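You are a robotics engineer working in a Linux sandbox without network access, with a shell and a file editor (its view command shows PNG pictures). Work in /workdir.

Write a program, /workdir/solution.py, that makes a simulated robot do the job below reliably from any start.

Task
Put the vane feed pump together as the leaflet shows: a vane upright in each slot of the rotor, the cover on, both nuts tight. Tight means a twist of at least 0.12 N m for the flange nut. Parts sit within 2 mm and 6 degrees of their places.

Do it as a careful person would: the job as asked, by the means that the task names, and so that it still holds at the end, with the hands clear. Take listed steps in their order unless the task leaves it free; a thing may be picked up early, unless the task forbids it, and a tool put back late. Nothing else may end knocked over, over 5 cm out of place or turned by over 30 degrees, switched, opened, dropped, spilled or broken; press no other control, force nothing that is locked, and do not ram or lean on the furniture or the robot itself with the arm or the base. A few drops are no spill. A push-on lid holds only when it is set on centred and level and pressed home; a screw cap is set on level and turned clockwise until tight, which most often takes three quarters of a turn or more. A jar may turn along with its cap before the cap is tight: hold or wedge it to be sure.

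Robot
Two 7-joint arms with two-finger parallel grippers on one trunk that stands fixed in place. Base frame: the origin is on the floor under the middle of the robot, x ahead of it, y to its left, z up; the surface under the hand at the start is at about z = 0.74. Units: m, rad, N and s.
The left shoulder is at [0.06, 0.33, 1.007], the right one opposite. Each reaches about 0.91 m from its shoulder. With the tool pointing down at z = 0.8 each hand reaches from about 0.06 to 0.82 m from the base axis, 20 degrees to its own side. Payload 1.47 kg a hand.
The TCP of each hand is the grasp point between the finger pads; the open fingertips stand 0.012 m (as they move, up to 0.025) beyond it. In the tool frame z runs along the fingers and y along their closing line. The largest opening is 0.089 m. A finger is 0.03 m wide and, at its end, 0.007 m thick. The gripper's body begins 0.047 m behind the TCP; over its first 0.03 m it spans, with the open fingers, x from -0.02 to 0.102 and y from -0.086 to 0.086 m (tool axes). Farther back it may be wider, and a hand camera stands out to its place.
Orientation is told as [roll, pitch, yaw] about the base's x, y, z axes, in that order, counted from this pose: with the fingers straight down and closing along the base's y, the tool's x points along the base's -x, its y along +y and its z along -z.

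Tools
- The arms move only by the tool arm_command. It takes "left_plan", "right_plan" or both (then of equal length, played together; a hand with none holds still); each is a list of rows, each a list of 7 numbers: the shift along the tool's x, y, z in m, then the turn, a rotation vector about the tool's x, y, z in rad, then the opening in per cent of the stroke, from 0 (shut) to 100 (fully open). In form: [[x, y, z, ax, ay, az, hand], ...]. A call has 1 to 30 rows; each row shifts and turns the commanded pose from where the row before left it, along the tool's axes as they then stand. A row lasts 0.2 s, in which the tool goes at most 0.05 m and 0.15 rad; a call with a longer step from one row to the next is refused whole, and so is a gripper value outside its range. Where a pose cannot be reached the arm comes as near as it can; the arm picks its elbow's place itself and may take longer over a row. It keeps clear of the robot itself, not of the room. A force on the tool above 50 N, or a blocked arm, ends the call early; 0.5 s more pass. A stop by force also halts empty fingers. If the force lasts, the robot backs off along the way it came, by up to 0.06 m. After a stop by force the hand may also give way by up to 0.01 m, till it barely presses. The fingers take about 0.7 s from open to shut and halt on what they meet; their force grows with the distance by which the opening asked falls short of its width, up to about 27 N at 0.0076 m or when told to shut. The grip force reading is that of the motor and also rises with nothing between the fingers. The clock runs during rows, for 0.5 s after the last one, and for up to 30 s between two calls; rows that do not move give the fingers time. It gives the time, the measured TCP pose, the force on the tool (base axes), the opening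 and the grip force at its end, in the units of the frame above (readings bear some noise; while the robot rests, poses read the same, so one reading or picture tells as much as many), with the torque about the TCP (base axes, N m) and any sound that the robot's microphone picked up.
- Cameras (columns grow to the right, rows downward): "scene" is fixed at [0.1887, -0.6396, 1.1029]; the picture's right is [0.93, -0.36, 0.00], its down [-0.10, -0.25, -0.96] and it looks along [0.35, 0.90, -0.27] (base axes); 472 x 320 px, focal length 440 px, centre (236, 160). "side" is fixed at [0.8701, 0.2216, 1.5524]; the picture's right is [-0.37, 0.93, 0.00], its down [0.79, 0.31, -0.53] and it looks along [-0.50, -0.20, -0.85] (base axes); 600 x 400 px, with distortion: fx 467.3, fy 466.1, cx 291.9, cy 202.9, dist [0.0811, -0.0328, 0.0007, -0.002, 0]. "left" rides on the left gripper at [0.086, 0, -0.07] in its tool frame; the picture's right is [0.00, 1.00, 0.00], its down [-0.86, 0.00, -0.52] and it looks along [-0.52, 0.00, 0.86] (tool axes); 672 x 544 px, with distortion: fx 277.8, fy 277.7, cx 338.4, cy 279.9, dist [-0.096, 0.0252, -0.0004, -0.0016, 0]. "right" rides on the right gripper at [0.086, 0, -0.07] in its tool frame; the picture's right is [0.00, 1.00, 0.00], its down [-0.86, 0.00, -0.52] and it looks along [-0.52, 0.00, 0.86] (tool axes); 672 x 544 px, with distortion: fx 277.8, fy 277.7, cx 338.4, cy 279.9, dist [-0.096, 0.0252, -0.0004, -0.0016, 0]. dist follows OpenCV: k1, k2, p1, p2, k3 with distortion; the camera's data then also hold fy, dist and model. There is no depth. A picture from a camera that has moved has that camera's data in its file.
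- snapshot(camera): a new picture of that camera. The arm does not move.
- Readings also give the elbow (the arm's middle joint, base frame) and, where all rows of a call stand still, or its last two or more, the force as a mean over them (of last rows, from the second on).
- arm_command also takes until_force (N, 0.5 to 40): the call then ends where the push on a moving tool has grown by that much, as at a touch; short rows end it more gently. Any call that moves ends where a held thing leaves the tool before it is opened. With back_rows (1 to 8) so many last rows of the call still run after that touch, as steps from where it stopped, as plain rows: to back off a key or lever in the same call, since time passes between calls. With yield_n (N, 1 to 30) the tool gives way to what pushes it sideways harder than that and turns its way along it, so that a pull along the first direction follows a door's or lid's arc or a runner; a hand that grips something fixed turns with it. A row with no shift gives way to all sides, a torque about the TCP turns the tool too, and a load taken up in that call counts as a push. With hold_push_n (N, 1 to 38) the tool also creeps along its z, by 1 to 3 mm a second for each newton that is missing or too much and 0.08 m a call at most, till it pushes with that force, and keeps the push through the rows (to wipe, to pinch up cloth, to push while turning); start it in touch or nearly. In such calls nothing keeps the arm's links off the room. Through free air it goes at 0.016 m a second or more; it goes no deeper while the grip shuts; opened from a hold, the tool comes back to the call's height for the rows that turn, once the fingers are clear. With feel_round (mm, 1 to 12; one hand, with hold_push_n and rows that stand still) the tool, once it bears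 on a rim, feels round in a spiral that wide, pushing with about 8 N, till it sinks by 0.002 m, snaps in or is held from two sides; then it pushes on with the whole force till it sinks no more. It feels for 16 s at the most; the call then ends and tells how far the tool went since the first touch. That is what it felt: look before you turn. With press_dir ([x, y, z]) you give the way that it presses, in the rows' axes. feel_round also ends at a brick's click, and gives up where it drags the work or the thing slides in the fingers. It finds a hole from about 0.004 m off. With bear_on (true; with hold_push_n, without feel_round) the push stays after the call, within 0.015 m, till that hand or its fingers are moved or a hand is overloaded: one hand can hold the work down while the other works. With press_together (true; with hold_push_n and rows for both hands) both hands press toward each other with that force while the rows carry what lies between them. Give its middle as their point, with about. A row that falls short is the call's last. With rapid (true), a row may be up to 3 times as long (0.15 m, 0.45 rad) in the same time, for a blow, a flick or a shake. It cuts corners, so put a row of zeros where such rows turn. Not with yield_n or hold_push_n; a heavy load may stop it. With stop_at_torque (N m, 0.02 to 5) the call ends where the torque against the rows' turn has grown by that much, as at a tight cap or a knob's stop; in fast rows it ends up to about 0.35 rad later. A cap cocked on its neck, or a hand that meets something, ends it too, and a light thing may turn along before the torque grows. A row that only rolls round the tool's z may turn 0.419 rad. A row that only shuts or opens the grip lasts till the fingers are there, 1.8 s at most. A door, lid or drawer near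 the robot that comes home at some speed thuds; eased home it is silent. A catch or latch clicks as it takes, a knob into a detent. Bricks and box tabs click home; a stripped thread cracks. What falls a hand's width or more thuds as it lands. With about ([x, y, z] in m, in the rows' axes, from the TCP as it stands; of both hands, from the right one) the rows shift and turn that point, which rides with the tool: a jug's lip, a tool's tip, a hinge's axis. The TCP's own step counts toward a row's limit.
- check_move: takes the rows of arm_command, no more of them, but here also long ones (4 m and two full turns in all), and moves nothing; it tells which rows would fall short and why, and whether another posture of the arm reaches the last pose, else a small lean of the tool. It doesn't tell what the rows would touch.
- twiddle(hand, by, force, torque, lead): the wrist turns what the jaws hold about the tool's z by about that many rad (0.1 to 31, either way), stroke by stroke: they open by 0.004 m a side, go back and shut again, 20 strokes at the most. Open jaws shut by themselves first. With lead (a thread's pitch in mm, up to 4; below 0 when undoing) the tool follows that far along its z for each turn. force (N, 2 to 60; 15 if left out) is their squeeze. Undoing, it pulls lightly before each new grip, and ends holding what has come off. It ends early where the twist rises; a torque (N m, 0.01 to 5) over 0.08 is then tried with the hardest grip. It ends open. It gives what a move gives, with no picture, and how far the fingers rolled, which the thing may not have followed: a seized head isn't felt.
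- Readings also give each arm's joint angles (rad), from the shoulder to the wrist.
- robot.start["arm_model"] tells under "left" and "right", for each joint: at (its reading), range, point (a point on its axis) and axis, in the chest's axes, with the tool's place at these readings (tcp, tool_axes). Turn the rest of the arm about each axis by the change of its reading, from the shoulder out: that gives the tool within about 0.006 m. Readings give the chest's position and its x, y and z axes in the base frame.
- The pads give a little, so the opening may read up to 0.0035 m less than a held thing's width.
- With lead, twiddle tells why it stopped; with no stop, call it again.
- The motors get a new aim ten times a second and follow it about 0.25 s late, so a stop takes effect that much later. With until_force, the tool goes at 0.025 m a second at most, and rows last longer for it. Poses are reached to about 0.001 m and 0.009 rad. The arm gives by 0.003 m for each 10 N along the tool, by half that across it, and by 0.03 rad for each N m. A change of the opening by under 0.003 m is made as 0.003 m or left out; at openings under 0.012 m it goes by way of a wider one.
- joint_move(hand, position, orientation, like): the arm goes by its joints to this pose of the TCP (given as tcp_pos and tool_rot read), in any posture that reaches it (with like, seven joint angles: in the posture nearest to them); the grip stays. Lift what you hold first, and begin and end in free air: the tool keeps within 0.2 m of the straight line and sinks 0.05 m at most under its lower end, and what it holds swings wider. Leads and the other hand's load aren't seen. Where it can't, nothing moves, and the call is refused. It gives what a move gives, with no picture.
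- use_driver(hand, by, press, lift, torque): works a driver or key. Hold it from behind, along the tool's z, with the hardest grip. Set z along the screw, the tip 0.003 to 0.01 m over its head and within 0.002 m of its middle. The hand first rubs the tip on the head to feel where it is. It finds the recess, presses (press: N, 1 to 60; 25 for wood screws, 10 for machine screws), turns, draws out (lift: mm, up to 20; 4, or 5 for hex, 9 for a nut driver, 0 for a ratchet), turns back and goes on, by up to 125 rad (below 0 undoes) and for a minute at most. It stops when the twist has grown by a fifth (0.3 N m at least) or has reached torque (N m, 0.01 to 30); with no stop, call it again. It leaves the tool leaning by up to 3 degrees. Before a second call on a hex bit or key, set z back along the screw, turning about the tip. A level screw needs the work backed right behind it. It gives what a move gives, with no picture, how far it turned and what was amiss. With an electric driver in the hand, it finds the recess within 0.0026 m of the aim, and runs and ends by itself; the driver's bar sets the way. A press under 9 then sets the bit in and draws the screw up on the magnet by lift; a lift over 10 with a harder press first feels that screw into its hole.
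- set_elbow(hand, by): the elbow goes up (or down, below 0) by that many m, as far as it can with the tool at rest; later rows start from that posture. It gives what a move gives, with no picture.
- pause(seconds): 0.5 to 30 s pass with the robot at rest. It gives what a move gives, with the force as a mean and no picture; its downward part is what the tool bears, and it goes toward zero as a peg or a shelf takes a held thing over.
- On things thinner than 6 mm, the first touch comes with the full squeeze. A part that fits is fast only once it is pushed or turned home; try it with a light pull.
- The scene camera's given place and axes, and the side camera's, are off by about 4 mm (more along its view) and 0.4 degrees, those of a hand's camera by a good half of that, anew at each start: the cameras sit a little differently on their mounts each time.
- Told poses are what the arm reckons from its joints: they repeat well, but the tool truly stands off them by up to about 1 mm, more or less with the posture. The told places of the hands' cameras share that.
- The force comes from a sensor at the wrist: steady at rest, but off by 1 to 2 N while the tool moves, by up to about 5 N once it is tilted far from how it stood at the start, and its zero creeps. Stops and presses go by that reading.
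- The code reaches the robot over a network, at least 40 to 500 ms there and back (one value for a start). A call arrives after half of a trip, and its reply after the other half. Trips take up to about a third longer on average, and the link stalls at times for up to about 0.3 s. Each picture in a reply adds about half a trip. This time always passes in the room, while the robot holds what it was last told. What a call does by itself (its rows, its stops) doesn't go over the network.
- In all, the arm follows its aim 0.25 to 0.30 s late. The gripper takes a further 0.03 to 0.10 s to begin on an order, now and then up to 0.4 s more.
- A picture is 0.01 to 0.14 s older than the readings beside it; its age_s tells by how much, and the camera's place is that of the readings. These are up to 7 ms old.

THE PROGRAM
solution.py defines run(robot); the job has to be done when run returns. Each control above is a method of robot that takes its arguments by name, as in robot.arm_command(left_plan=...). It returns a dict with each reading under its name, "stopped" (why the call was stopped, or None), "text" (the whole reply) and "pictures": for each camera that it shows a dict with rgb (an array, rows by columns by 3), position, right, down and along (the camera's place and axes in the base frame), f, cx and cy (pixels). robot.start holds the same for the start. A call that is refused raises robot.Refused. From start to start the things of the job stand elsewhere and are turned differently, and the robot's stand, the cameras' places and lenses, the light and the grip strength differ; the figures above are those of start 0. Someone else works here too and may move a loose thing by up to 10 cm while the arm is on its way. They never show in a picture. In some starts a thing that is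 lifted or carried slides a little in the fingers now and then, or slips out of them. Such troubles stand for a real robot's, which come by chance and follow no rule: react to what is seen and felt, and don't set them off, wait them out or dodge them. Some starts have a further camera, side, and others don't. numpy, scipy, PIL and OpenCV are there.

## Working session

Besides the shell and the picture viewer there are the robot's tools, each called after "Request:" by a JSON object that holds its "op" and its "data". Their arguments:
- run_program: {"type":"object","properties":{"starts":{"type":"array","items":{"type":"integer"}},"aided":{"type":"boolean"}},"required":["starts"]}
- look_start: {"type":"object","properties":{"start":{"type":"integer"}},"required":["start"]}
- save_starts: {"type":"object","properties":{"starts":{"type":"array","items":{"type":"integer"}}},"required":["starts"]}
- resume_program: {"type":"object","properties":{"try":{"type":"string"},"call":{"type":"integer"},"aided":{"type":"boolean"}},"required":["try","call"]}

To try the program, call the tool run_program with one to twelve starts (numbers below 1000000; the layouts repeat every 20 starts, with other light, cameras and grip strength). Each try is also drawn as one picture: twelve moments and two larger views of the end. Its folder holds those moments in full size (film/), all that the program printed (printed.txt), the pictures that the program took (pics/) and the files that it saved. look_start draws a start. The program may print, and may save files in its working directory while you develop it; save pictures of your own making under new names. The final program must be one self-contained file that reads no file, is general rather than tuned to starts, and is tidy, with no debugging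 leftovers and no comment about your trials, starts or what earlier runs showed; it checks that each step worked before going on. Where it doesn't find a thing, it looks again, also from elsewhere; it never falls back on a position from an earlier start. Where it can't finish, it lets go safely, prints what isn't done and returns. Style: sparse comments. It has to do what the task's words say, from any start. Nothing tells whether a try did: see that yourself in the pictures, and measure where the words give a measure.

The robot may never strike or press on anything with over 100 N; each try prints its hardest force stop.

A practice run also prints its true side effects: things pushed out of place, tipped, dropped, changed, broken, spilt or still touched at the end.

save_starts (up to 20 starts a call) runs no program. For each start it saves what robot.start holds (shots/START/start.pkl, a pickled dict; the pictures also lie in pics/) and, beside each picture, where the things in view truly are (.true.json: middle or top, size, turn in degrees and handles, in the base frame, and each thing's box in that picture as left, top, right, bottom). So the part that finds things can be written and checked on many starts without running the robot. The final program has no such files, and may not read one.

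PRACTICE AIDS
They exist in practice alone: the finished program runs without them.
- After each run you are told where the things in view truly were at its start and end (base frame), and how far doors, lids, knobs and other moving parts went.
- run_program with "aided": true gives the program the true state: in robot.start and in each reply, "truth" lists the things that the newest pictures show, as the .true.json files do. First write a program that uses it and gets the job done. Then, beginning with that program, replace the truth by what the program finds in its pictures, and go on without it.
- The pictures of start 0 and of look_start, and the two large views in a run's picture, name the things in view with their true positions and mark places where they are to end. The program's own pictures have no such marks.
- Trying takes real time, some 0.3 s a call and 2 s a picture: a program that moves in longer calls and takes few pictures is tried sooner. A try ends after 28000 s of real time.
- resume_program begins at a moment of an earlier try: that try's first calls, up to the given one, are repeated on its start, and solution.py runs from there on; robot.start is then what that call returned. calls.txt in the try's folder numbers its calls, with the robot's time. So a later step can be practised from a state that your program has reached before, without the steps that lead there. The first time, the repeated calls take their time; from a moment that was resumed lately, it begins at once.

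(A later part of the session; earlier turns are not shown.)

```bash
cd /workdir/dev; ls; wc -l src/*; cat build.py; cat src/70_work.py
```

```text
a.txt
b.txt
ba.pkl
build.py
cal.pkl
data.py
e1.py
ed.py
fing.py
found.pkl
found_0.pkl
found_11.pkl
found_2.pkl
found_8.pkl
hpar.pkl
hpar2.pkl
ik.py
lg
lib0.py
m0.png
m1.png
main.py
meas.py
meas2.py
meas3.py
mont.py
res
rs.py
show.py
src
src_v1
src_v2
src_v3
t1.py
t2.py
t3.py
t_cal.py
t_cal2.py
t_cal3.py
t_col.py
t_dbg.py
t_find.py
t_h.py
t_hand.py
t_housing.py
t_map.py
t_nut.py
t_plan.py
t_plan2.py
t_reg.py
t_tw.py
t_x.py
t_y.py
truth.py
v0.py
v1.py
vis0.py
x_collect.py
x_drop.py
x_log.py
x_res.py
x_run.py
x_stop.py
x_t.py
   93 src/10_geometry.py
  189 src/20_models.py
  304 src/30_vision.py
  188 src/35_find.py
  243 src/40_arm.py
  271 src/50_bench.py
  273 src/60_plan.py
  315 src/70_work.py
 1876 total
import glob,sys,re
src=''.join(open(f).read() for f in sorted(glob.glob('/workdir/dev/src/*.py')))
quiet='\n\ndef note(*a, **k): pass\ndef dd(a, b):\n    d = departure(a, b)\n    return np.r_[d[:3] / MM, np.degrees(d[3:])]\nhd = dd\n'
open('/workdir/dev/main.py','w').write(src+quiet)
if sys.argv[1:]==['final']:
    src=''.join(l for l in src.splitlines(True) if not l.lstrip().startswith('note('))
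    extra=''
else:
    extra=''.join('\n\n'+open(f).read() for f in sys.argv[1:])
open('/workdir/solution.py','w').write(src.rstrip('\n')+'\n'+extra)
# ---------------------------------------------------------------- the job

# The opening with which the fingertips press on a fitted part, and the height of that face over its origin.
PRESS = {RING: (43 * MM, 9 * MM), ROTOR: (20 * MM, 9 * MM), VANE: (0.0, 9 * MM), COVER: (0.0, 36.5 * MM),
         NUT: (10 * MM, 6 * MM)}
FLUSH = 2 * MM


class Fitter:
    def __init__(self, robot):
        self.robot, self.bench = robot, Bench(robot)
        self.plan, self.tight = None, 0

    def look_for(self, arm, part):
        """Forget where the part was, and look for it from two sides of where the hand is."""
        bench, spot = self.bench, arm.pose @ (0, 0, fingertip(arm.width))
        bench.loose.remove(part)
        if arm.aim.pos[2] < TRAVEL_Z - 8 * MM:
            arm.rise()
        if arm.aim.tilt < 2:
            arm.turn_down()
        bench.look_at(arm, spot)

    def approach(self, plan):
        """Bring the open hand over the part, measuring it on the way; True if the plan still holds."""
        bench, arm, part = self.bench, plan.arm, plan.part
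        bench.use(arm)
        arm.open(STROKE)
        above = arm.upright((*part.pos[:2], max(TRAVEL_Z, part.top + 0.07)), arm.roll(plan.tool))
        arm.travel(min((above.along(x=-x * MM) for x in (50, 25, 0)), key=lambda pose: arm.effort(pose) == np.inf))
        views = [arm.look()]
        if not bench.locate(part, views):
            return False
        bench.review(views)
        if not has_room(bench, plan):
            return False
        arm.open(plan.opening)
        if not arm.travel(plan.over(18 * MM)):
            bench.mishaps.append((arm, plan.tool))
            return False
        return bench.locate(part, views + [arm.look()]) and has_room(bench, plan)

    def take(self, plan):
        """Pick the part up; True if it is in the hand."""
        arm, grip, tool = plan.arm, plan.grip, plan.tool
        if arm.move(plan.over(), step=0.01, rest=1, until_force=8):
            arm.creep(tool, force=4)
        note("  at part", dd(tool, arm.pose), arm.halted)
        if np.linalg.norm(arm.pose.pos - tool.pos) < (1.8 * MM if arm.halted else 3 * MM):
            arm.grip(0)
            note("  gripped", arm.width / MM, grip.width / MM, arm.force)
            if arm.holds(grip.width):
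                plan.held, arm.load = grip.hold.inv().moved(*(tool.inv() @ arm.pose).pos * (-1, 0, -1)), grip.width
                arm.rise(ahead=max(self.bench.housing.pos[0] - 0.12 - plan.part.pos[0], 0))
                return True
            self.bench.phantoms.append(plan.part.pos)
            arm.grip(plan.opening)
        self.bench.mishaps.append((arm, tool))
        arm.move(plan.over(), step=5 * MM)
        self.look_for(arm, plan.part)
        return False

    def set_down(self, plan):
        """Lower the part on its target till it touches, and let it go."""
        arm, tool = plan.arm, plan.target @ plan.held.inv()
        arm.travel(tool.moved(z=plan.lift + 15 * MM))
        if arm.creep(tool.moved(z=plan.lift + 3 * MM), force=4):
            arm.creep(tool.moved(z=plan.lift - 3 * MM), force=3, step=MM)
        note("  set down", dd(tool, arm.pose), arm.halted, arm.force, arm.width / MM)
        arm.grip(arm.width + 5 * MM)
        if 2 < arm.aim.tilt < PI - 0.2:
            arm.move(arm.aim.along(z=-25 * MM), step=5 * MM)
        arm.rise()

    def shift(self, plan):
        self.set_down(plan)
        self.look_for(plan.arm, plan.part)

    def drag(self, plan):
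        arm = plan.arm
        arm.open(0)
        if arm.move(plan.over(), step=0.01, rest=3, until_force=8):
            if not arm.creep(plan.tool.moved(z=-4 * MM), force=3, step=1.5 * MM):
                note("  on top", dd(plan.tool, arm.pose), arm.halted, arm.force)
                arm.rub(plan.target.pos - stance(plan.part).pos)
                note("  dragged", dd(plan.tool, arm.pose), arm.halted, arm.force)
        self.bench.mishaps.append((arm, plan.tool))
        self.look_for(arm, plan.part)

    def put_back(self, plan):
        """Give the plan up, and set the part down in the open."""
        def cost(place):
            tool = place @ plan.held.inv()
            return plan.arm.effort(tool) + room.cost(tool, plan.grip.width, plan.opening, 5 * MM)[0]

        bench, part = self.bench, plan.part
        note("  PUT BACK")
        bench.mishaps.append((plan.arm, plan.target @ plan.held.inv()))
        if plan.arm.aim.tilt < 2:
            plan.arm.turn_down()
        room = Room(bench.heights(but=part))
        places = clearings(bench, part, np.eye(3) if part.upright else stance(part).rot)
        plan.target, plan.lift = min(places, key=cost), 0.0
        self.shift(plan)

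    def stand(self, plan):
        part = plan.part
        if not plan.arm.turn_level(plan.target @ plan.held.inv()):
            return self.put_back(plan)
        self.set_down(plan)
        part.pose = plan.target if plan.target.tilt < 2 else plan.target.turned(x=PI)
        part.floor = part.foot[2]
        plan.arm.turn_down()

    def sight(self, plan):
        """From one picture, measure the part in the hand; returns the target as this arm sees it."""
        bench, shape = self.bench, plan.part.shape
        view = plan.arm.look()
        part = find_in_hand(shape, plan.held, view, bench.fixed)
        plan.held = view.tool.inv() @ part.pose
        if shape is NUT:
            return plan.target
        change = bench.seen_change(bench.housing, Pose(), view, part, STANDING)
        if shape is VANE:
            change = bench.seen_change(bench.fitted_part(ROTOR), change, view, part, IN_SEAT)
        return change @ plan.target

    def enter(self, plan):
        """Lower the part from over its seat till it is well in; returns the seat as seen, or None."""
        arm, shape = plan.arm, plan.part.shape
        entry, bottom = ENTRY[shape], plan.lift or -1.5 * MM
        for attempt in range(4):
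            target = self.sight(plan)
            tool = target @ plan.held.inv()
            arm.descend(tool.moved(z=bottom), entry + 2 * MM - bottom)
            note("  down", dd(tool, arm.pose), arm.halted, arm.force, arm.width / MM)
            if attempt and arm.pose.pos[2] - tool.pos[2] > INSIDE[shape]:
                arm.feel()
                note("  felt", dd(tool, arm.pose))
            if arm.pose.pos[2] - tool.pos[2] < INSIDE[shape]:
                if shape is VANE:
                    inward = unit((self.bench.fitted_part(ROTOR).pos - plan.target.pos) * (1, 1, 0))
                    arm.creep(arm.aim.moved(*inward * 1.4 * MM), step=0.7 * MM)
                return target
            arm.move(Pose((*arm.aim.pos[:2], tool.pos[2] + entry + 10 * MM), arm.aim.rot), step=5 * MM, rest=2)
        return None

    def insert(self, plan):
        """Bring the part into its seat and let it slide home."""
        arm = plan.arm
        seen = arm.travel(plan.target.moved(z=ENTRY[plan.part.shape] + 10 * MM) @ plan.held.inv()) and self.enter(plan)
        if not seen:
            return self.put_back(plan)
        arm.grip(arm.width + 5 * MM)
        arm.move(arm.aim.moved(z=22 * MM), step=8 * MM)
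        self.settle(arm, plan.part, plan.target, seen)

    def settle(self, arm, part, seat, seen):
        """Press on the part in its seat, which this arm sees at seen; it is fitted if it feels and looks so."""
        shape = part.shape
        height = self.press(arm, shape, seen)
        if shape is not NUT and FLUSH < height < 5 * MM:
            height = self.press(arm, shape, seen, force=20)
        arm.rise()
        fitted = Body(shape, seat.moved(z=height if shape is NUT else 0))
        if -FLUSH < height < (INSIDE[NUT] if shape is NUT else FLUSH) and self.shows(arm, fitted):
            self.bench.loose.remove(part)
            self.bench.fitted.append(fitted)
        else:
            note("  NOT SEATED")
            self.look_for(arm, part)

    def push_home(self, shape):
        """Finish the fitting of a part that lies in its seat; False if there is none."""
        bench = self.bench
        for part, seat in itertools.product(bench.find(shape), bench.seats(shape)):
            if apart(part.pos, seat.pos) < 2 * MM and part.pos[2] - seat.pos[2] < INSIDE[shape] and part.pose.tilt < 0.1:
                note("PUSH HOME", NAMES[shape], dd(seat, part.pose))
                arm, tool = bench.hand_for((*seat.pos[:2], TRAVEL_Z + 10 * MM))
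                arm.travel(tool)
                self.settle(arm, part, seat, seat)
                return True
        return False

    def press(self, arm, shape, seat, force=8):
        """Press on a fitted part with the fingertips; returns how high over its seat it stands."""
        opening, face = PRESS[shape]
        tool = Pose(seat @ (0, 0, face + fingertip(opening)), turn(*swing(arm.aim.rot[:, 2], -UP)) @ arm.aim.rot)
        arm.open(opening)
        arm.move(Pose((*tool.pos[:2], arm.aim.pos[2]), tool.rot))
        if arm.aim.pos[2] < tool.pos[2] + 5 * MM or arm.creep(tool.moved(z=3 * MM), force):
            arm.creep(tool.moved(z=-0.75 * force * MM), force, step=1.5 * MM)
        note("  pressed", (arm.pose.pos[2] - tool.pos[2]) / MM, arm.halted, arm.force, arm.width / MM)
        return arm.pose.pos[2] - tool.pos[2]

    def shows(self, arm, part):
        """Whether the part is to be seen in its seat, from where the hand is or from another side."""
        arm.open(STROKE)
        first = arm.roll(arm.aim)
        for roll in (first, first + math.copysign(1.2, PI - first)):
            arm.travel(arm.upright((*part.pos[:2], TRAVEL_Z + 10 * MM), roll).along(x=-25 * MM))
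            view = arm.look()
            seen = refine(part.shape, part.pose, [view], self.bench.fixed, KNOWN)
            note("  check", dd(part.pose, seen.pose), seen.support, colour_misfit(seen, [view], self.bench.fixed))
            if seen.support > 0.42 and colour_misfit(seen, [view], self.bench.fixed) < 0.3:
                return True
        return False

    def choose(self, shape):
        """The next move toward having a part of this kind in the pump: its plan and its action, or None."""
        bench, best, least = self.bench, None, np.inf
        parts = bench.find(shape)
        if not parts:
            raise Trouble(f"no {NAMES[shape]} is to be found")
        parts = [part for part in parts if part.top > HOUSING_Z] or parts
        neighbours = [b for b in bench.loose if any(0 < apart(b.pos, p.pos) < b.shape.radius + 0.06 for p in parts)]
        options = [(plan_fit, self.insert, parts, 0), (plan_stand, self.stand, parts, 3),
                   (plan_topple, self.shift, parts, 3), (plan_lay, self.shift, parts, 3),
                   (plan_shift, self.shift, parts, 11), (plan_shift, self.shift, neighbours, 18),
                   (plan_drag, self.drag, parts, 26)]
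        for planner, action, movable, detour in options:
            plan = cheapest(planner(bench, part) for part in movable) if detour < least else None
            if plan and plan.cost + detour < least:
                best, least = (plan, action), plan.cost + detour
                note("", end="") or setattr(self, "planner", planner.__name__)
        note(*((NAMES[best[0].part.shape].upper(), self.planner, best[0].arm.hand, best[0].part.pos / MM, "tilt", round(math.degrees(best[0].part.pose.tilt)), "cost", best[0].cost, "grip", best[0].grip.cost, "lift", best[0].lift / MM) if best else ("NO PLAN",)))
        return best

    def advance(self, shape):
        """Make one move with a part of this kind; parts that cannot be got at are looked for anew."""
        choice = self.choose(shape)
        if not choice:
            for part in self.bench.known(shape):
                self.bench.doubt(part)
            return
        plan, action = choice
        self.plan = plan
        try:
            if self.approach(plan) and (action == self.drag or self.take(plan)):
                action(plan)
        except Slip:
            note("  SLIP", plan.arm.pose.pos / MM)
            self.look_for(plan.arm, plan.part)

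    def fit(self, shape):
        """Get one more part of this kind into the pump."""
        before, pushed = len(self.bench.fitted), False
        for _ in range(24):
            pushed = not pushed and self.push_home(shape)
            if not pushed:
                self.advance(shape)
            if len(self.bench.fitted) > before:
                return
        raise Trouble(f"the {NAMES[shape]} cannot be got into the pump")

    def tighten(self, nut):
        """Run the nut down; True if it came tight and is felt to sit on the cover."""
        bench = self.bench
        seat = Pose((*nut.pos[:2], HOUSING_Z + NUT_SEAT))
        arm, tool = bench.hand_for(seat @ (0, 0, 1.2 * MM + fingertip(14 * MM)))
        height, stop = max(nut.pos[2] - seat.pos[2], 0), ""
        note("TIGHTEN", arm.hand, height / MM)
        arm.open(23 * MM)
        if not (arm.travel(tool.moved(z=height + 20 * MM)) and arm.descend(tool.moved(z=height), 7 * MM)):
            bench.mishaps.append((arm, tool))
            return False
        for _ in range(10):
            stop = arm.twiddle(np.clip((height + 0.6 * MM) / PITCH * 2 * PI, 3, 16))
            height = max(arm.pose.pos[2] - tool.pos[2], 0)
            note("  height", dd(tool, arm.pose))
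            if stop:
                break
            arm.move(Pose(tool.moved(z=height).pos, turn(*swing(arm.aim.rot[:, 2], -UP)) @ arm.aim.rot))
        if height > 1.5 * FLUSH:
            arm.twiddle(-PI)
            arm.grip(23 * MM)
        arm.move(arm.aim.moved(z=16 * MM), step=8 * MM)
        height = self.press(arm, NUT, seat)
        nut.pose = seat.moved(z=height)
        arm.rise()
        return "torque" in stop and height < FLUSH

    def assemble(self):
        if self.bench.board is None:
            self.bench.explore()
        for shape in STEPS[len(self.bench.fitted):]:
            self.fit(shape)
        # Twice round, since drawing the second nut down can ease the first.
        for _ in range(2):
            self.tight = sum(any(self.tighten(nut) for _ in range(3)) for nut in self.bench.fitted[-2:])
        if self.tight < 2:
            raise Trouble("a flange nut does not come tight")

    def undone(self):
        parts = [f"fit a {NAMES[shape]}" for shape in STEPS[len(self.bench.fitted):]]
        return ", ".join(parts + ["tighten a flange nut"] * (2 - self.tight))

    def withdraw(self):
        """Put down what is still held, and take both hands away."""
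        with contextlib.suppress(Slip, self.robot.Refused):
            if self.plan and self.plan.arm.load:
                self.put_back(self.plan)
        for arm in self.bench.arms:
            with contextlib.suppress(Slip, self.robot.Refused):
                arm.park()


def run(robot):
    fitter = Fitter(robot)
    try:
        fitter.assemble()
        print("The pump is assembled and both nuts are tight.")
    except Exception as reason:
        print(f"Stopped: {reason}. Not done: {fitter.undone()}.")
    fitter.withdraw()
```

```bash
cd /workdir/dev; cat src/10_geometry.py src/20_models.py src/40_arm.py
```

```text
"""Assemble the vane feed pump: liner ring, rotor, four vanes, cover and two flange nuts."""
import collections
import contextlib
import copy
import dataclasses
import functools
import itertools
import math

import cv2
import numpy as np
from scipy import ndimage
from scipy.spatial.transform import Rotation

MM = 1e-3
PI = math.pi
UP = np.array([0.0, 0.0, 1.0])
TOOL_DOWN = np.diag([-1.0, 1.0, -1.0])
TABLE_Z = 0.74
BOARD_Z = TABLE_Z + 12 * MM
HOUSING_Z = BOARD_Z + 58 * MM
CARD = 10 * MM
STROKE = 88.8 * MM


class Trouble(Exception):
    """The job cannot be finished."""


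class Slip(Exception):
    """The part has left the fingers."""


# ---------------------------------------------------------------- geometry

def turn(x=0.0, y=0.0, z=0.0):
    return Rotation.from_rotvec([x, y, z]).as_matrix()


def rotvec(rot):
    return Rotation.from_matrix(rot).as_rotvec()


def unit(v):
    return v / np.maximum(np.linalg.norm(v, axis=-1, keepdims=True), 1e-12)


def swing(a, b):
    """Rotation vector of the shortest turn from unit vector a to unit vector b."""
    axis = np.cross(a, b)
    return unit(axis) * math.atan2(np.linalg.norm(axis), a @ b)


def level(rot):
    """The rotation with its z axis swung upright."""
    return turn(*swing(rot[:, 2], UP)) @ rot


def apart(a, b):
    return math.hypot(a[0] - b[0], a[1] - b[1])


class Pose:
    def __init__(self, pos=(0.0, 0.0, 0.0), rot=np.eye(3)):
        self.pos = np.array(pos, float)
        self.rot = np.array(rot, float)

    def __matmul__(self, other):
        if isinstance(other, Pose):
            return Pose(self.pos + self.rot @ other.pos, self.rot @ other.rot)
        return np.asarray(other) @ self.rot.T + self.pos

    def inv(self):
        return Pose(-self.rot.T @ self.pos, self.rot.T)

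    def moved(self, x=0.0, y=0.0, z=0.0):
        return Pose(self.pos + (x, y, z), self.rot)

    def along(self, x=0.0, y=0.0, z=0.0):
        return Pose(self @ (x, y, z), self.rot)

    def turned(self, x=0.0, y=0.0, z=0.0):
        return Pose(self.pos, self.rot @ turn(x, y, z))

    @property
    def tilt(self):
        return math.acos(np.clip(self.rot[2, 2], -1, 1))


def pointing_down(pos, yaw):
    return Pose(pos, turn(z=yaw) @ TOOL_DOWN)


# ---------------------------------------------------------------- models (outlines in mm)

BRONZE, STEEL, DARK, MAT = range(4)
Layer = collections.namedtuple("Layer", "outline bottom top colour", defaults=(0, 0, STEEL))


def circle(r, x=0.0, y=0.0):
    a = np.linspace(0, 2 * PI, 64, endpoint=False)
    return np.c_[x + r * np.cos(a), y + r * np.sin(a)]


def rect(w, h, x=0.0, y=0.0):
    return np.array([[-w, -h], [w, -h], [w, h], [-w, h]]) / 2 + (x, y)


def hexagon(flats):
    a = np.arange(6) * PI / 3
    return flats / math.sqrt(3) * np.c_[np.cos(a), np.sin(a)]


class Shape:
    """A solid painted in layers, each over those before it; a layer without height is a hole."""

    def __init__(self, layers, step, cell=0.2, lowest_edge=-99.0, underside=None):
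        layers = [Layer(*layer) for layer in layers]
        solid = [layer for layer in layers if layer.top > layer.bottom]
        self.cell, self.step = cell, step * MM
        self.half = max(np.abs(layer.outline).max() for layer in layers) + 2
        self.label = np.zeros((int(2 * self.half / cell) + 1,) * 2, np.uint8)
        for i, layer in enumerate(layers, 1):
            corners = np.round((layer.outline[:, ::-1] + self.half) / cell * 16).astype(np.int32)
            cv2.fillPoly(self.label, [corners], i, shift=4)
        spans = [(np.inf, -np.inf)] + [(lo, hi) if hi > lo else (np.inf, -np.inf) for _, lo, hi, _ in layers]
        self.bottoms, self.tops = np.array(spans).T
        self.bottom = ndimage.maximum_filter(self.bottoms[self.label], 4)
        self.top = ndimage.minimum_filter(self.tops[self.label], 4)
        edges = np.array([e for i, layer in enumerate(layers, 1) for e in self.edges(i, layer.outline, step)])
        edges = edges[edges[:, 2] >= lowest_edge]
        self.points, self.tangents = edges[:, :3] * MM, edges[:, 3:]
        self.slabs = [np.array([(*p, z) for z in (lo, hi) for p in outline]) * MM for outline, lo, hi, _ in solid]
        self.colours = [layer.colour for layer in solid]
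        if underside is not None:
            self.slabs[0][:len(solid[0].outline), 2] = underside * MM
        self.corners = np.vstack(self.slabs)
        self.radius = np.linalg.norm(self.corners, axis=1).max()

    def bulk(self):
        """Points spread evenly through the solid."""
        points = np.mgrid[-1:1:24j, -1:1:24j, -1:1:24j].reshape(3, -1).T * self.radius
        return points[self.contains(points)]

    def index(self, xy):
        ij = np.clip(np.round((xy + self.half) / self.cell).astype(int), 0, len(self.label) - 1)
        return ij[..., 0], ij[..., 1]

    def edges(self, layer, outline, step):
        sides = np.roll(outline, -1, 0) - outline
        lengths = np.linalg.norm(sides, axis=1)
        ends = np.cumsum(lengths)
        angular = len(outline) < 12
        for s in np.arange(step / 2, ends[-1], step):
            k = np.searchsorted(ends, s)
            run = s - ends[k] + lengths[k]
            if angular and min(run, lengths[k] - run) < 0.7:
                continue
            t = sides[k] / lengths[k]
            p = outline[k] + run * t
            pair = [self.label[self.index(p + d * self.cell * np.array([t[1], -t[0]]))] for d in (-2, 2)]
            if layer not in pair:
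                continue
            heights = list(self.tops[pair]) if self.tops[pair[0]] != self.tops[pair[1]] else []
            if self.bottoms[pair[0]] != self.bottoms[pair[1]]:
                heights.append(self.bottoms[pair].min())
            yield from ((*p, z, *t, 0) for z in heights if np.isfinite(z))
        for p in outline if angular and np.isfinite(self.tops[layer]) else ():
            out = unit(p - outline.mean(0)) * 3 * self.cell
            if self.label[self.index(p - out)] == layer:
                foot = max(self.bottoms[layer], self.tops[self.label[self.index(p + out)]])
                yield from ((*p, z, 0, 0, 1) for z in np.arange(foot + 1, self.tops[layer] - 0.7, step))

    def blocks(self, points, eye):
        """Which points are hidden from the eye by this solid; all in its own frame."""
        steps = np.r_[np.arange(0.8, 10, 0.7), np.arange(10, 40, 1.5), np.arange(40, 130, 3.0)]
        return self.contains(points[:, None] + unit(eye - points)[:, None] * steps[:, None] * MM).any(1)

    def contains(self, points):
        ij, z = self.index(points[..., :2] / MM), points[..., 2] / MM
        return (z < self.top[ij] - 0.1) & (z > self.bottom[ij] + 0.1)


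STUD_Y, SHAFT_X = 43.1 * MM, 2.4 * MM
BORE_DEPTH = 8 * MM
STACK = 18 * MM
COVER_GAP = STACK - 2 * BORE_DEPTH
NUT_SEAT = COVER_GAP + 16 * MM

WEB = np.array([(-11.5, -39), (11.5, -39), (16.5, -30), (16.5, 30),
                (11.5, 39), (-11.5, 39), (-16.5, 30), (-16.5, -30)])
SLOTS = [rect(13, 6.7, 14.6), rect(13, 6.7, -14.6), rect(6.7, 13, 0, 14.6), rect(6.7, 13, 0, -14.6)]

BOARD = Shape([(rect(220, 420), -12, 0)], step=6, cell=1.0, lowest_edge=-0.5)
PLATE = Shape([(rect(110, 140), -58, -44.5, MAT)], step=4, cell=0.5, lowest_edge=-45)
HOUSING = Shape([(WEB, -22, 0), (circle(12.5, 0, 43.1), -22, 0), (circle(12.5, 0, -43.1), -22, 0),
                 (circle(34), -22, 0), (circle(27.4), -22, -8.1), (rect(10, 10, 2.4), -22, 5.8, DARK),
                 (circle(3.3, 0, 43.1), -22, 28), (circle(3.3, 0, -43.1), -22, 28)], step=1.8, lowest_edge=-10)
RING = Shape([(circle(27), -8.3, 8.3, DARK), (circle(22.9),)], step=2)
ROTOR = Shape([(circle(19.1), -9, 9, DARK), (rect(10.5, 10.5),)] + [(slot,) for slot in SLOTS], step=1.2)
VANE = Shape([(rect(11, 6), -9, 9, BRONZE)], step=0.9)
COVER = Shape([(WEB, 0, 9.8), (circle(12.5, 0, 43.1), 0, 9.8), (circle(12.5, 0, -43.1), 0, 9.8),
               (circle(4.8, 0, 43.1),), (circle(4.8, 0, -43.1),), (circle(33.9), 0, 14.3), (circle(27.4), 8, 14.3),
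               (hexagon(21), 8, 28.3, BRONZE), (circle(6.7), 8, 36.5, BRONZE), (circle(4.2), 8, 28.3, BRONZE)],
              step=1.8)
NUT = Shape([(circle(8.9), -5.4, -4.4, DARK), (hexagon(14), -5.4, 6, DARK), (circle(4.2),)], step=0.9, underside=-6)
SMALL = (VANE, NUT)
STEPS = [RING, ROTOR, VANE, VANE, VANE, VANE, COVER, NUT, NUT]
# How high over its seat a part first meets the pump, and under which height it has found its way in.
ENTRY = {RING: 8 * MM, ROTOR: 18 * MM, VANE: 18 * MM, COVER: 26 * MM, NUT: 16 * MM}
INSIDE = {RING: 2.5 * MM, ROTOR: 11.5 * MM, VANE: 13 * MM, COVER: 2.5 * MM, NUT: 13 * MM}
NAMES = {RING: "liner ring", ROTOR: "rotor", VANE: "vane", COVER: "cover", NUT: "flange nut"}


class Body:
    """A shape at a pose; support is the share of its edges that were seen, floor the height that it rests on."""

    def __init__(self, shape, pose, support=0.0):
        self.shape, self.pose, self.support = shape, pose, support
        self.floor, self.leaning = self.foot[2], False

    @property
    def pos(self):
        return self.pose.pos

    @property
    def corners(self):
        return self.pose @ self.shape.corners

    @property
    def foot(self):
        corners = self.corners
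        return corners[corners[:, 2].argmin()]

    @property
    def top(self):
        return self.corners[:, 2].max()

    @property
    def upright(self):
        return self.pose.tilt < 0.8

    @property
    def lying(self):
        return abs(self.pose.tilt - PI / 2) < PI / 2 - 0.8


def slabs_upward(bodies):
    """The convex pieces of the bodies as (top, corners, colour), the lowest first."""
    slabs = [(body.pose @ slab, colour) for body in bodies for slab, colour in zip(body.shape.slabs, body.shape.colours)]
    return sorted(((float(slab[:, 2].max()), slab, colour) for slab, colour in slabs), key=lambda slab: slab[0])


def fingertip(width):
    """How far the fingertips stand beyond the TCP; the fingers swing on links."""
    return math.sqrt((55 * MM) ** 2 - (width / 2 - 8.9 * MM) ** 2) - 30 * MM


def hand_boxes(narrow, wide):
    """Boxes (x0, x1, y0, y1, z0, z1) round the hand while it opens from narrow to wide."""
    a, b = narrow / MM / 2, wide / MM / 2
    t = max(fingertip(narrow), fingertip(wide)) / MM
    finger = [(-16, 16, a, b + 6.7, t - 40, t), (-8.5, 8.5, a + 6, b + 13, t - 45, t - 7),
              (-16, 16, min(a + 3, 14), b + 17, t - 75, t - 37), (-9, 9, a + 15, b + 32, t - 75, t - 46),
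              (-9, 9, a + 30, b + 48, t - 90, t - 55)]
    mirrored = [(x0, x1, -y1, -y0, z0, z1) for x0, x1, y0, y1, z0, z1 in finger]
    body = [(-22, 30, -52, 52, -70, -40), (-37, 37, -52, 52, -150, -62), (-62, -30, -25, 25, -135, -72),
            (68, 104, -20, 20, -95, -47), (-48, 48, -48, 48, -290, -150)]
    return np.array([box for pair in zip(finger, mirrored) for box in pair] + body) * MM


def pad_edges():
    """Outline of the wide open pads as the hand camera sees it: points and tangents in the tool frame."""
    y, t = STROKE / MM / 2, fingertip(STROKE) / MM
    lines = [((-11, y + 0.5, t - 0.6), (11, y + 0.5, t - 0.6)), ((-15, y + 0.45, t - 30), (-15, y + 0.45, t - 6)),
             ((16, y + 7, t - 15), (16, y + 7, t - 4)), ((15, y + 3.2, t - 1), (15, y + 6, t - 1))]
    ends = np.array([np.array(line) * (1, side, 1) for line in lines for side in (1, -1)]) * MM
    points = np.vstack([np.linspace(a, b, 10) for a, b in ends])
    return points, np.repeat(unit(ends[:, 1] - ends[:, 0]), 10, axis=0)


# ---------------------------------------------------------------- arms

TRAVEL_Z = HOUSING_Z + 82 * MM
SWING_Z = HOUSING_Z + 0.17
WRIST = 0.247
TORQUE, PITCH = 0.2, 1.25 * MM


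class Arm:
    def __init__(self, robot, hand):
        self.robot, self.hand = robot, hand
        self.side = 1 if hand == "left" else -1
        start = robot.start
        chest = Pose(start["chest position"], np.array(start["chest axes"]).T)
        self.shoulder = chest @ start["arm_model"][hand]["point"][0]
        self.mount, self.bias, self.wood = CAMERA, np.zeros(3), np.zeros(3)
        self.opening = self.asked = 100.0
        self.parked, self.load = False, None
        self.read(start)
        self.aim = self.pose

    def read(self, reply):
        rot = Rotation.from_euler("xyz", reply[self.hand + "_tool_rot"]).as_matrix() @ TOOL_DOWN
        self.pose = Pose(reply[self.hand + "_tcp_pos"] + self.bias, rot)
        self.width = reply[self.hand + "_width"]
        note("", end="") or setattr(self, "force", np.array(reply[self.hand + "_wrist_force"]))
        self.joints = np.array(reply[self.hand + "_joint angles"])
        self.halted = bool(reply["stopped"]) or "stopped in row" in reply["text"]

    def shift_frame(self, shift):
        self.bias = self.bias + shift
        self.pose, self.aim = self.pose.moved(*shift), self.aim.moved(*shift)

    def bearing(self, pos):
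        return math.atan2(pos[1] - self.shoulder[1], pos[0] - self.shoulder[0])

    def roll(self, pose, near=PI):
        """The last joint's angle for a pose, roughly: 0 and 2 pi lie at its two stops."""
        level = turn(*-swing(-UP, pose.rot[:, 2])) @ pose.rot @ TOOL_DOWN
        roll = self.side * (math.atan2(level[1, 0], level[0, 0]) - self.bearing(pose.pos))
        return near + (roll - near + PI) % (2 * PI) - PI

    @property
    def twist(self):
        """How far the first joint has wandered from the line of the arm."""
        return abs(self.joints[0] + self.side * self.bearing(self.pose.pos))

    def upright(self, pos, roll):
        return pointing_down(pos, self.bearing(pos) + self.side * roll)

    def stretch(self, pose):
        """Distance from the shoulder to the wrist."""
        axis = pose.rot[:, 2]
        span = pose.pos - WRIST * axis - self.shoulder
        return np.linalg.norm(span - 0.076 * unit(span - (span @ axis) * axis))

    def slew(self, pose):
        """How far a level tool points away from the line of the arm, positive across the body."""
        heading = math.atan2(pose.rot[1, 2], pose.rot[0, 2])
        return -self.side * ((heading - self.bearing(pose.pos) + PI) % (2 * PI) - PI)

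    def effort(self, pose):
        """A cost for the posture that this pose needs; infinite if it is out of reach."""
        lean, stretch, roll = PI - pose.tilt, self.stretch(pose), abs(self.roll(pose) - PI)
        if lean > 1.2:
            slew = abs(self.slew(pose))
            cost, able = 4 * abs(slew - 0.9), 0.6 < slew < 1.25
        else:
            cramped = apart(pose @ (0, 0, -WRIST), self.shoulder) < 0.22
            cost, able = 0.15 * roll, lean < 0.95 and roll < PI - 0.25 - 1.3 * lean and not cramped
        return cost + 25 * max(stretch - 0.57, 0) if able and stretch < 0.638 else np.inf

    def line(self, start, goal, step, near):
        """Poses from start to goal, turning the way that keeps the last joint off its stops."""
        rolls = np.array([self.roll(start, near), self.roll(goal)])
        yaws = np.array([self.bearing(start.pos), self.bearing(goal.pos)]) + self.side * rolls
        leans = swing(-UP, start.rot[:, 2]), swing(-UP, goal.rot[:, 2])
        angle = abs(yaws[1] - yaws[0]) + np.linalg.norm(leans[1] - leans[0])
        n = max(1, math.ceil(max(np.linalg.norm(goal.pos - start.pos) / step, angle / 0.145)))
        return [Pose(start.pos + f * (goal.pos - start.pos),
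                     turn(*(leans[0] + f * (leans[1] - leans[0])))
                     @ turn(z=yaws[0] + f * (yaws[1] - yaws[0])) @ TOOL_DOWN)
                for f in np.arange(1, n + 1) / n]

    def path(self, goals, step):
        poses, near = [self.aim], self.joints[6] + PI
        for goal in goals:
            if len(poses) > 1:
                poses.append(poses[-1])
            poses += self.line(poses[-1], goal, step, near)
            near = PI
        return poses

    def rows(self, poses):
        steps = [a.inv() @ b for a, b in zip(poses, poses[1:])]
        return [[*map(float, s.pos), *map(float, rotvec(s.rot)), self.opening] for s in steps]

    def command(self, poses, **options):
        self.asked = self.opening
        self.read(self.robot.arm_command(**{self.hand + "_plan": self.rows(poses)}, **options))
        self.track(poses[-1])

    def track(self, aim):
        """Keep the notion of the commanded pose in step with the readings, and mind what is held."""
        off = aim.inv() @ self.pose
        self.aim = Pose(self.pose.pos if self.halted or np.linalg.norm(off.pos) > 2.5 * MM else aim.pos,
                        self.pose.rot if np.linalg.norm(rotvec(off.rot)) > 0.02 else aim.rot)
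        if self.load and not self.holds(self.load):
            self.load = None
            raise Slip

    def holds(self, width):
        return 0.55 * width - MM < self.width < width + 2.5 * MM

    def at(self, pose):
        return np.abs(departure(pose, self.pose) * (1, 1, 1, 0.08, 0.08, 0.08)).max() < 5 * MM

    def move(self, *goals, step=0.04, rest=0, **options):
        """Go through the goals; False if the move was stopped on the way."""
        self.parked = False
        poses = self.path(goals, step)
        poses = [self.aim] * (self.opening != self.asked) + poses + [poses[-1]] * rest
        for i in range(0, len(poses) - 1, 30):
            self.command(poses[i:i + 31], **options)
            if self.halted:
                return False
        return True

    def travel(self, goal):
        """Go to the goal by way of a height that clears the pump; True if the hand got there."""
        def raised(pose):
            return [Pose((*pose.pos[:2], height), pose.rot)] * bool(pose.pos[2] < height - 8 * MM)

        for again in (False, True):
            if goal.tilt > 2 and (again or (self.twist > 1.1 and not self.load)):
                self.straighten()
            height = TRAVEL_Z + 35 * MM * max(math.sin(p.tilt) for p in (self.aim, goal)) ** 2
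            over = (raised(goal) + [goal])[0]
            self.move(*raised(self.aim), over, rest=2, step=0.025 if self.load else 0.04)
            if over is not goal and self.at(over) and not self.move(goal, rest=2, step=0.01, until_force=12):
                note("  TRAVEL touched", self.pose.pos / MM, self.force)
                return False
            if self.at(goal):
                return True
            note("  TRAVEL short", self.hand, goal.pos / MM, dd(goal, self.pose), self.joints)
        return False

    def rise(self, ahead=0.0):
        """Go straight up to the travelling height, or ahead by so much once clear of the loose parts."""
        self.move(self.aim.moved(z=10 * MM), step=5 * MM)
        top = Pose((*self.aim.pos[:2], max(self.aim.pos[2] + 20 * MM, TRAVEL_Z)), self.aim.rot)
        self.move(*[self.aim.moved(z=40 * MM)] * bool(ahead), top.moved(x=ahead))

    def creep(self, goal, force=5, step=3 * MM):
        """Go slowly to the goal or to a touch; False at a touch."""
        return self.move(goal, step=step, until_force=force)

    def descend(self, goal, height):
        """Come straight down on the goal, taking out at this height what the arm strays sideways."""
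        if not self.creep(goal.moved(z=height + 3 * MM)):
            return False
        goal = goal.moved(*(goal.pos - self.pose.pos) * (0.8, 0.8, 0))
        return self.move(goal.moved(z=height), goal, step=3 * MM, until_force=5)

    def feel(self):
        self.command([self.aim] * 3, hold_push_n=10, feel_round=3)
        self.aim = Pose(self.pose.pos, self.aim.rot)

    def rub(self, shift):
        """Go sideways by this shift while bearing on what is under the fingertips."""
        self.command(self.path([self.aim, self.aim.moved(*shift)], 2 * MM), hold_push_n=4)
        self.aim = Pose(self.pose.pos, self.aim.rot)

    def repose(self, pose, like):
        """Change over to the posture nearest to these joint angles, high above the bench."""
        angles = Rotation.from_matrix(pose.rot @ TOOL_DOWN).as_euler("xyz")
        try:
            self.read(self.robot.joint_move(hand=self.hand, position=(pose.pos - self.bias).tolist(),
                                            orientation=angles.tolist(), like=[float(q) for q in like]))
        except self.robot.Refused:
            note("  REFUSED", self.hand, self.joints, np.array(like), str(__import__("sys").exc_info()[1])[:100])
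            return False
        note("  repose", self.hand, self.joints, self.halted)
        self.aim = self.pose
        self.track(self.pose)
        return not self.halted

    def turn_level(self, pose):
        """Bring the tool level above the pose, with the wrist on top so that the forearm stays high."""
        way, azimuth = np.sign(self.slew(pose)), -self.side * self.bearing(pose.pos)
        like = [azimuth + 0.3 * way, 1.0, -0.8 * way, 2.0, 2.3 * way, 1.95, -2.5 * way]
        high = Pose((*pose.pos[:2], SWING_Z), pose.rot)
        for roll in (PI, PI - way):
            if self.travel(self.upright(high.pos, roll)) and self.repose(high.turned(y=-0.05), like):
                return self.joints[5] > 0.3
            self.turn_down()
        return False

    def turn_down(self, roll=PI):
        """Bring the tool to point down, in the arm's plainest posture."""
        pose = self.upright((*self.aim.pos[:2], SWING_Z), roll)
        if abs(self.aim.pos[2] - SWING_Z) > 5 * MM:
            self.move(Pose(pose.pos, self.aim.rot))
        if not self.repose(pose, [-self.side * self.bearing(pose.pos), 0.2, 0.0, 1.7, 0.0, 1.4, roll - PI]):
            self.move(pose)

    def straighten(self):
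        """Untwist the arm, at the distance where its upper arm stands upright and the hand swings least."""
        note("  straighten", self.hand, self.joints)
        roll = float(np.clip(self.roll(self.aim, self.joints[6] + PI), 0.8, 2 * PI - 0.8))
        spot = self.shoulder[:2] + (0.36, -0.2 * self.side)
        self.move(Pose((*self.aim.pos[:2], max(self.aim.pos[2], SWING_Z)), self.aim.rot),
                  self.upright((*spot, SWING_Z), roll))
        self.turn_down(roll)

    def twiddle(self, by):
        """Turn the nut between the fingers; tells why that stopped, if it did."""
        reply = self.robot.twiddle(hand=self.hand, by=float(by), force=15, torque=TORQUE,
                                   lead=math.copysign(PITCH / MM, by))
        self.read(reply)
        self.open(self.width)
        self.aim, self.asked = self.pose, self.opening
        note("  twiddle", by, reply.get("fingers rolled"), reply.get("strokes"), reply["stopped"], self.force)
        return reply["stopped"] or ""

    def open(self, width):
        """Ask for this opening from the next move on."""
        self.opening, self.load = float(np.clip(100 * width / STROKE, 0, 100)), None

    def grip(self, width):
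        self.open(width)
        self.command([self.aim] * 3)

    def look(self):
        return View(self.robot.snapshot(camera=self.hand)["pictures"][self.hand], self)

    def park(self):
        if not self.parked:
            roll = float(np.clip(self.joints[6] + PI, 0.8, 2 * PI - 0.8))
            self.travel(self.upright(self.shoulder + (0.27, 0.03 * self.side, 0.03), roll))
            self.parked = True
```

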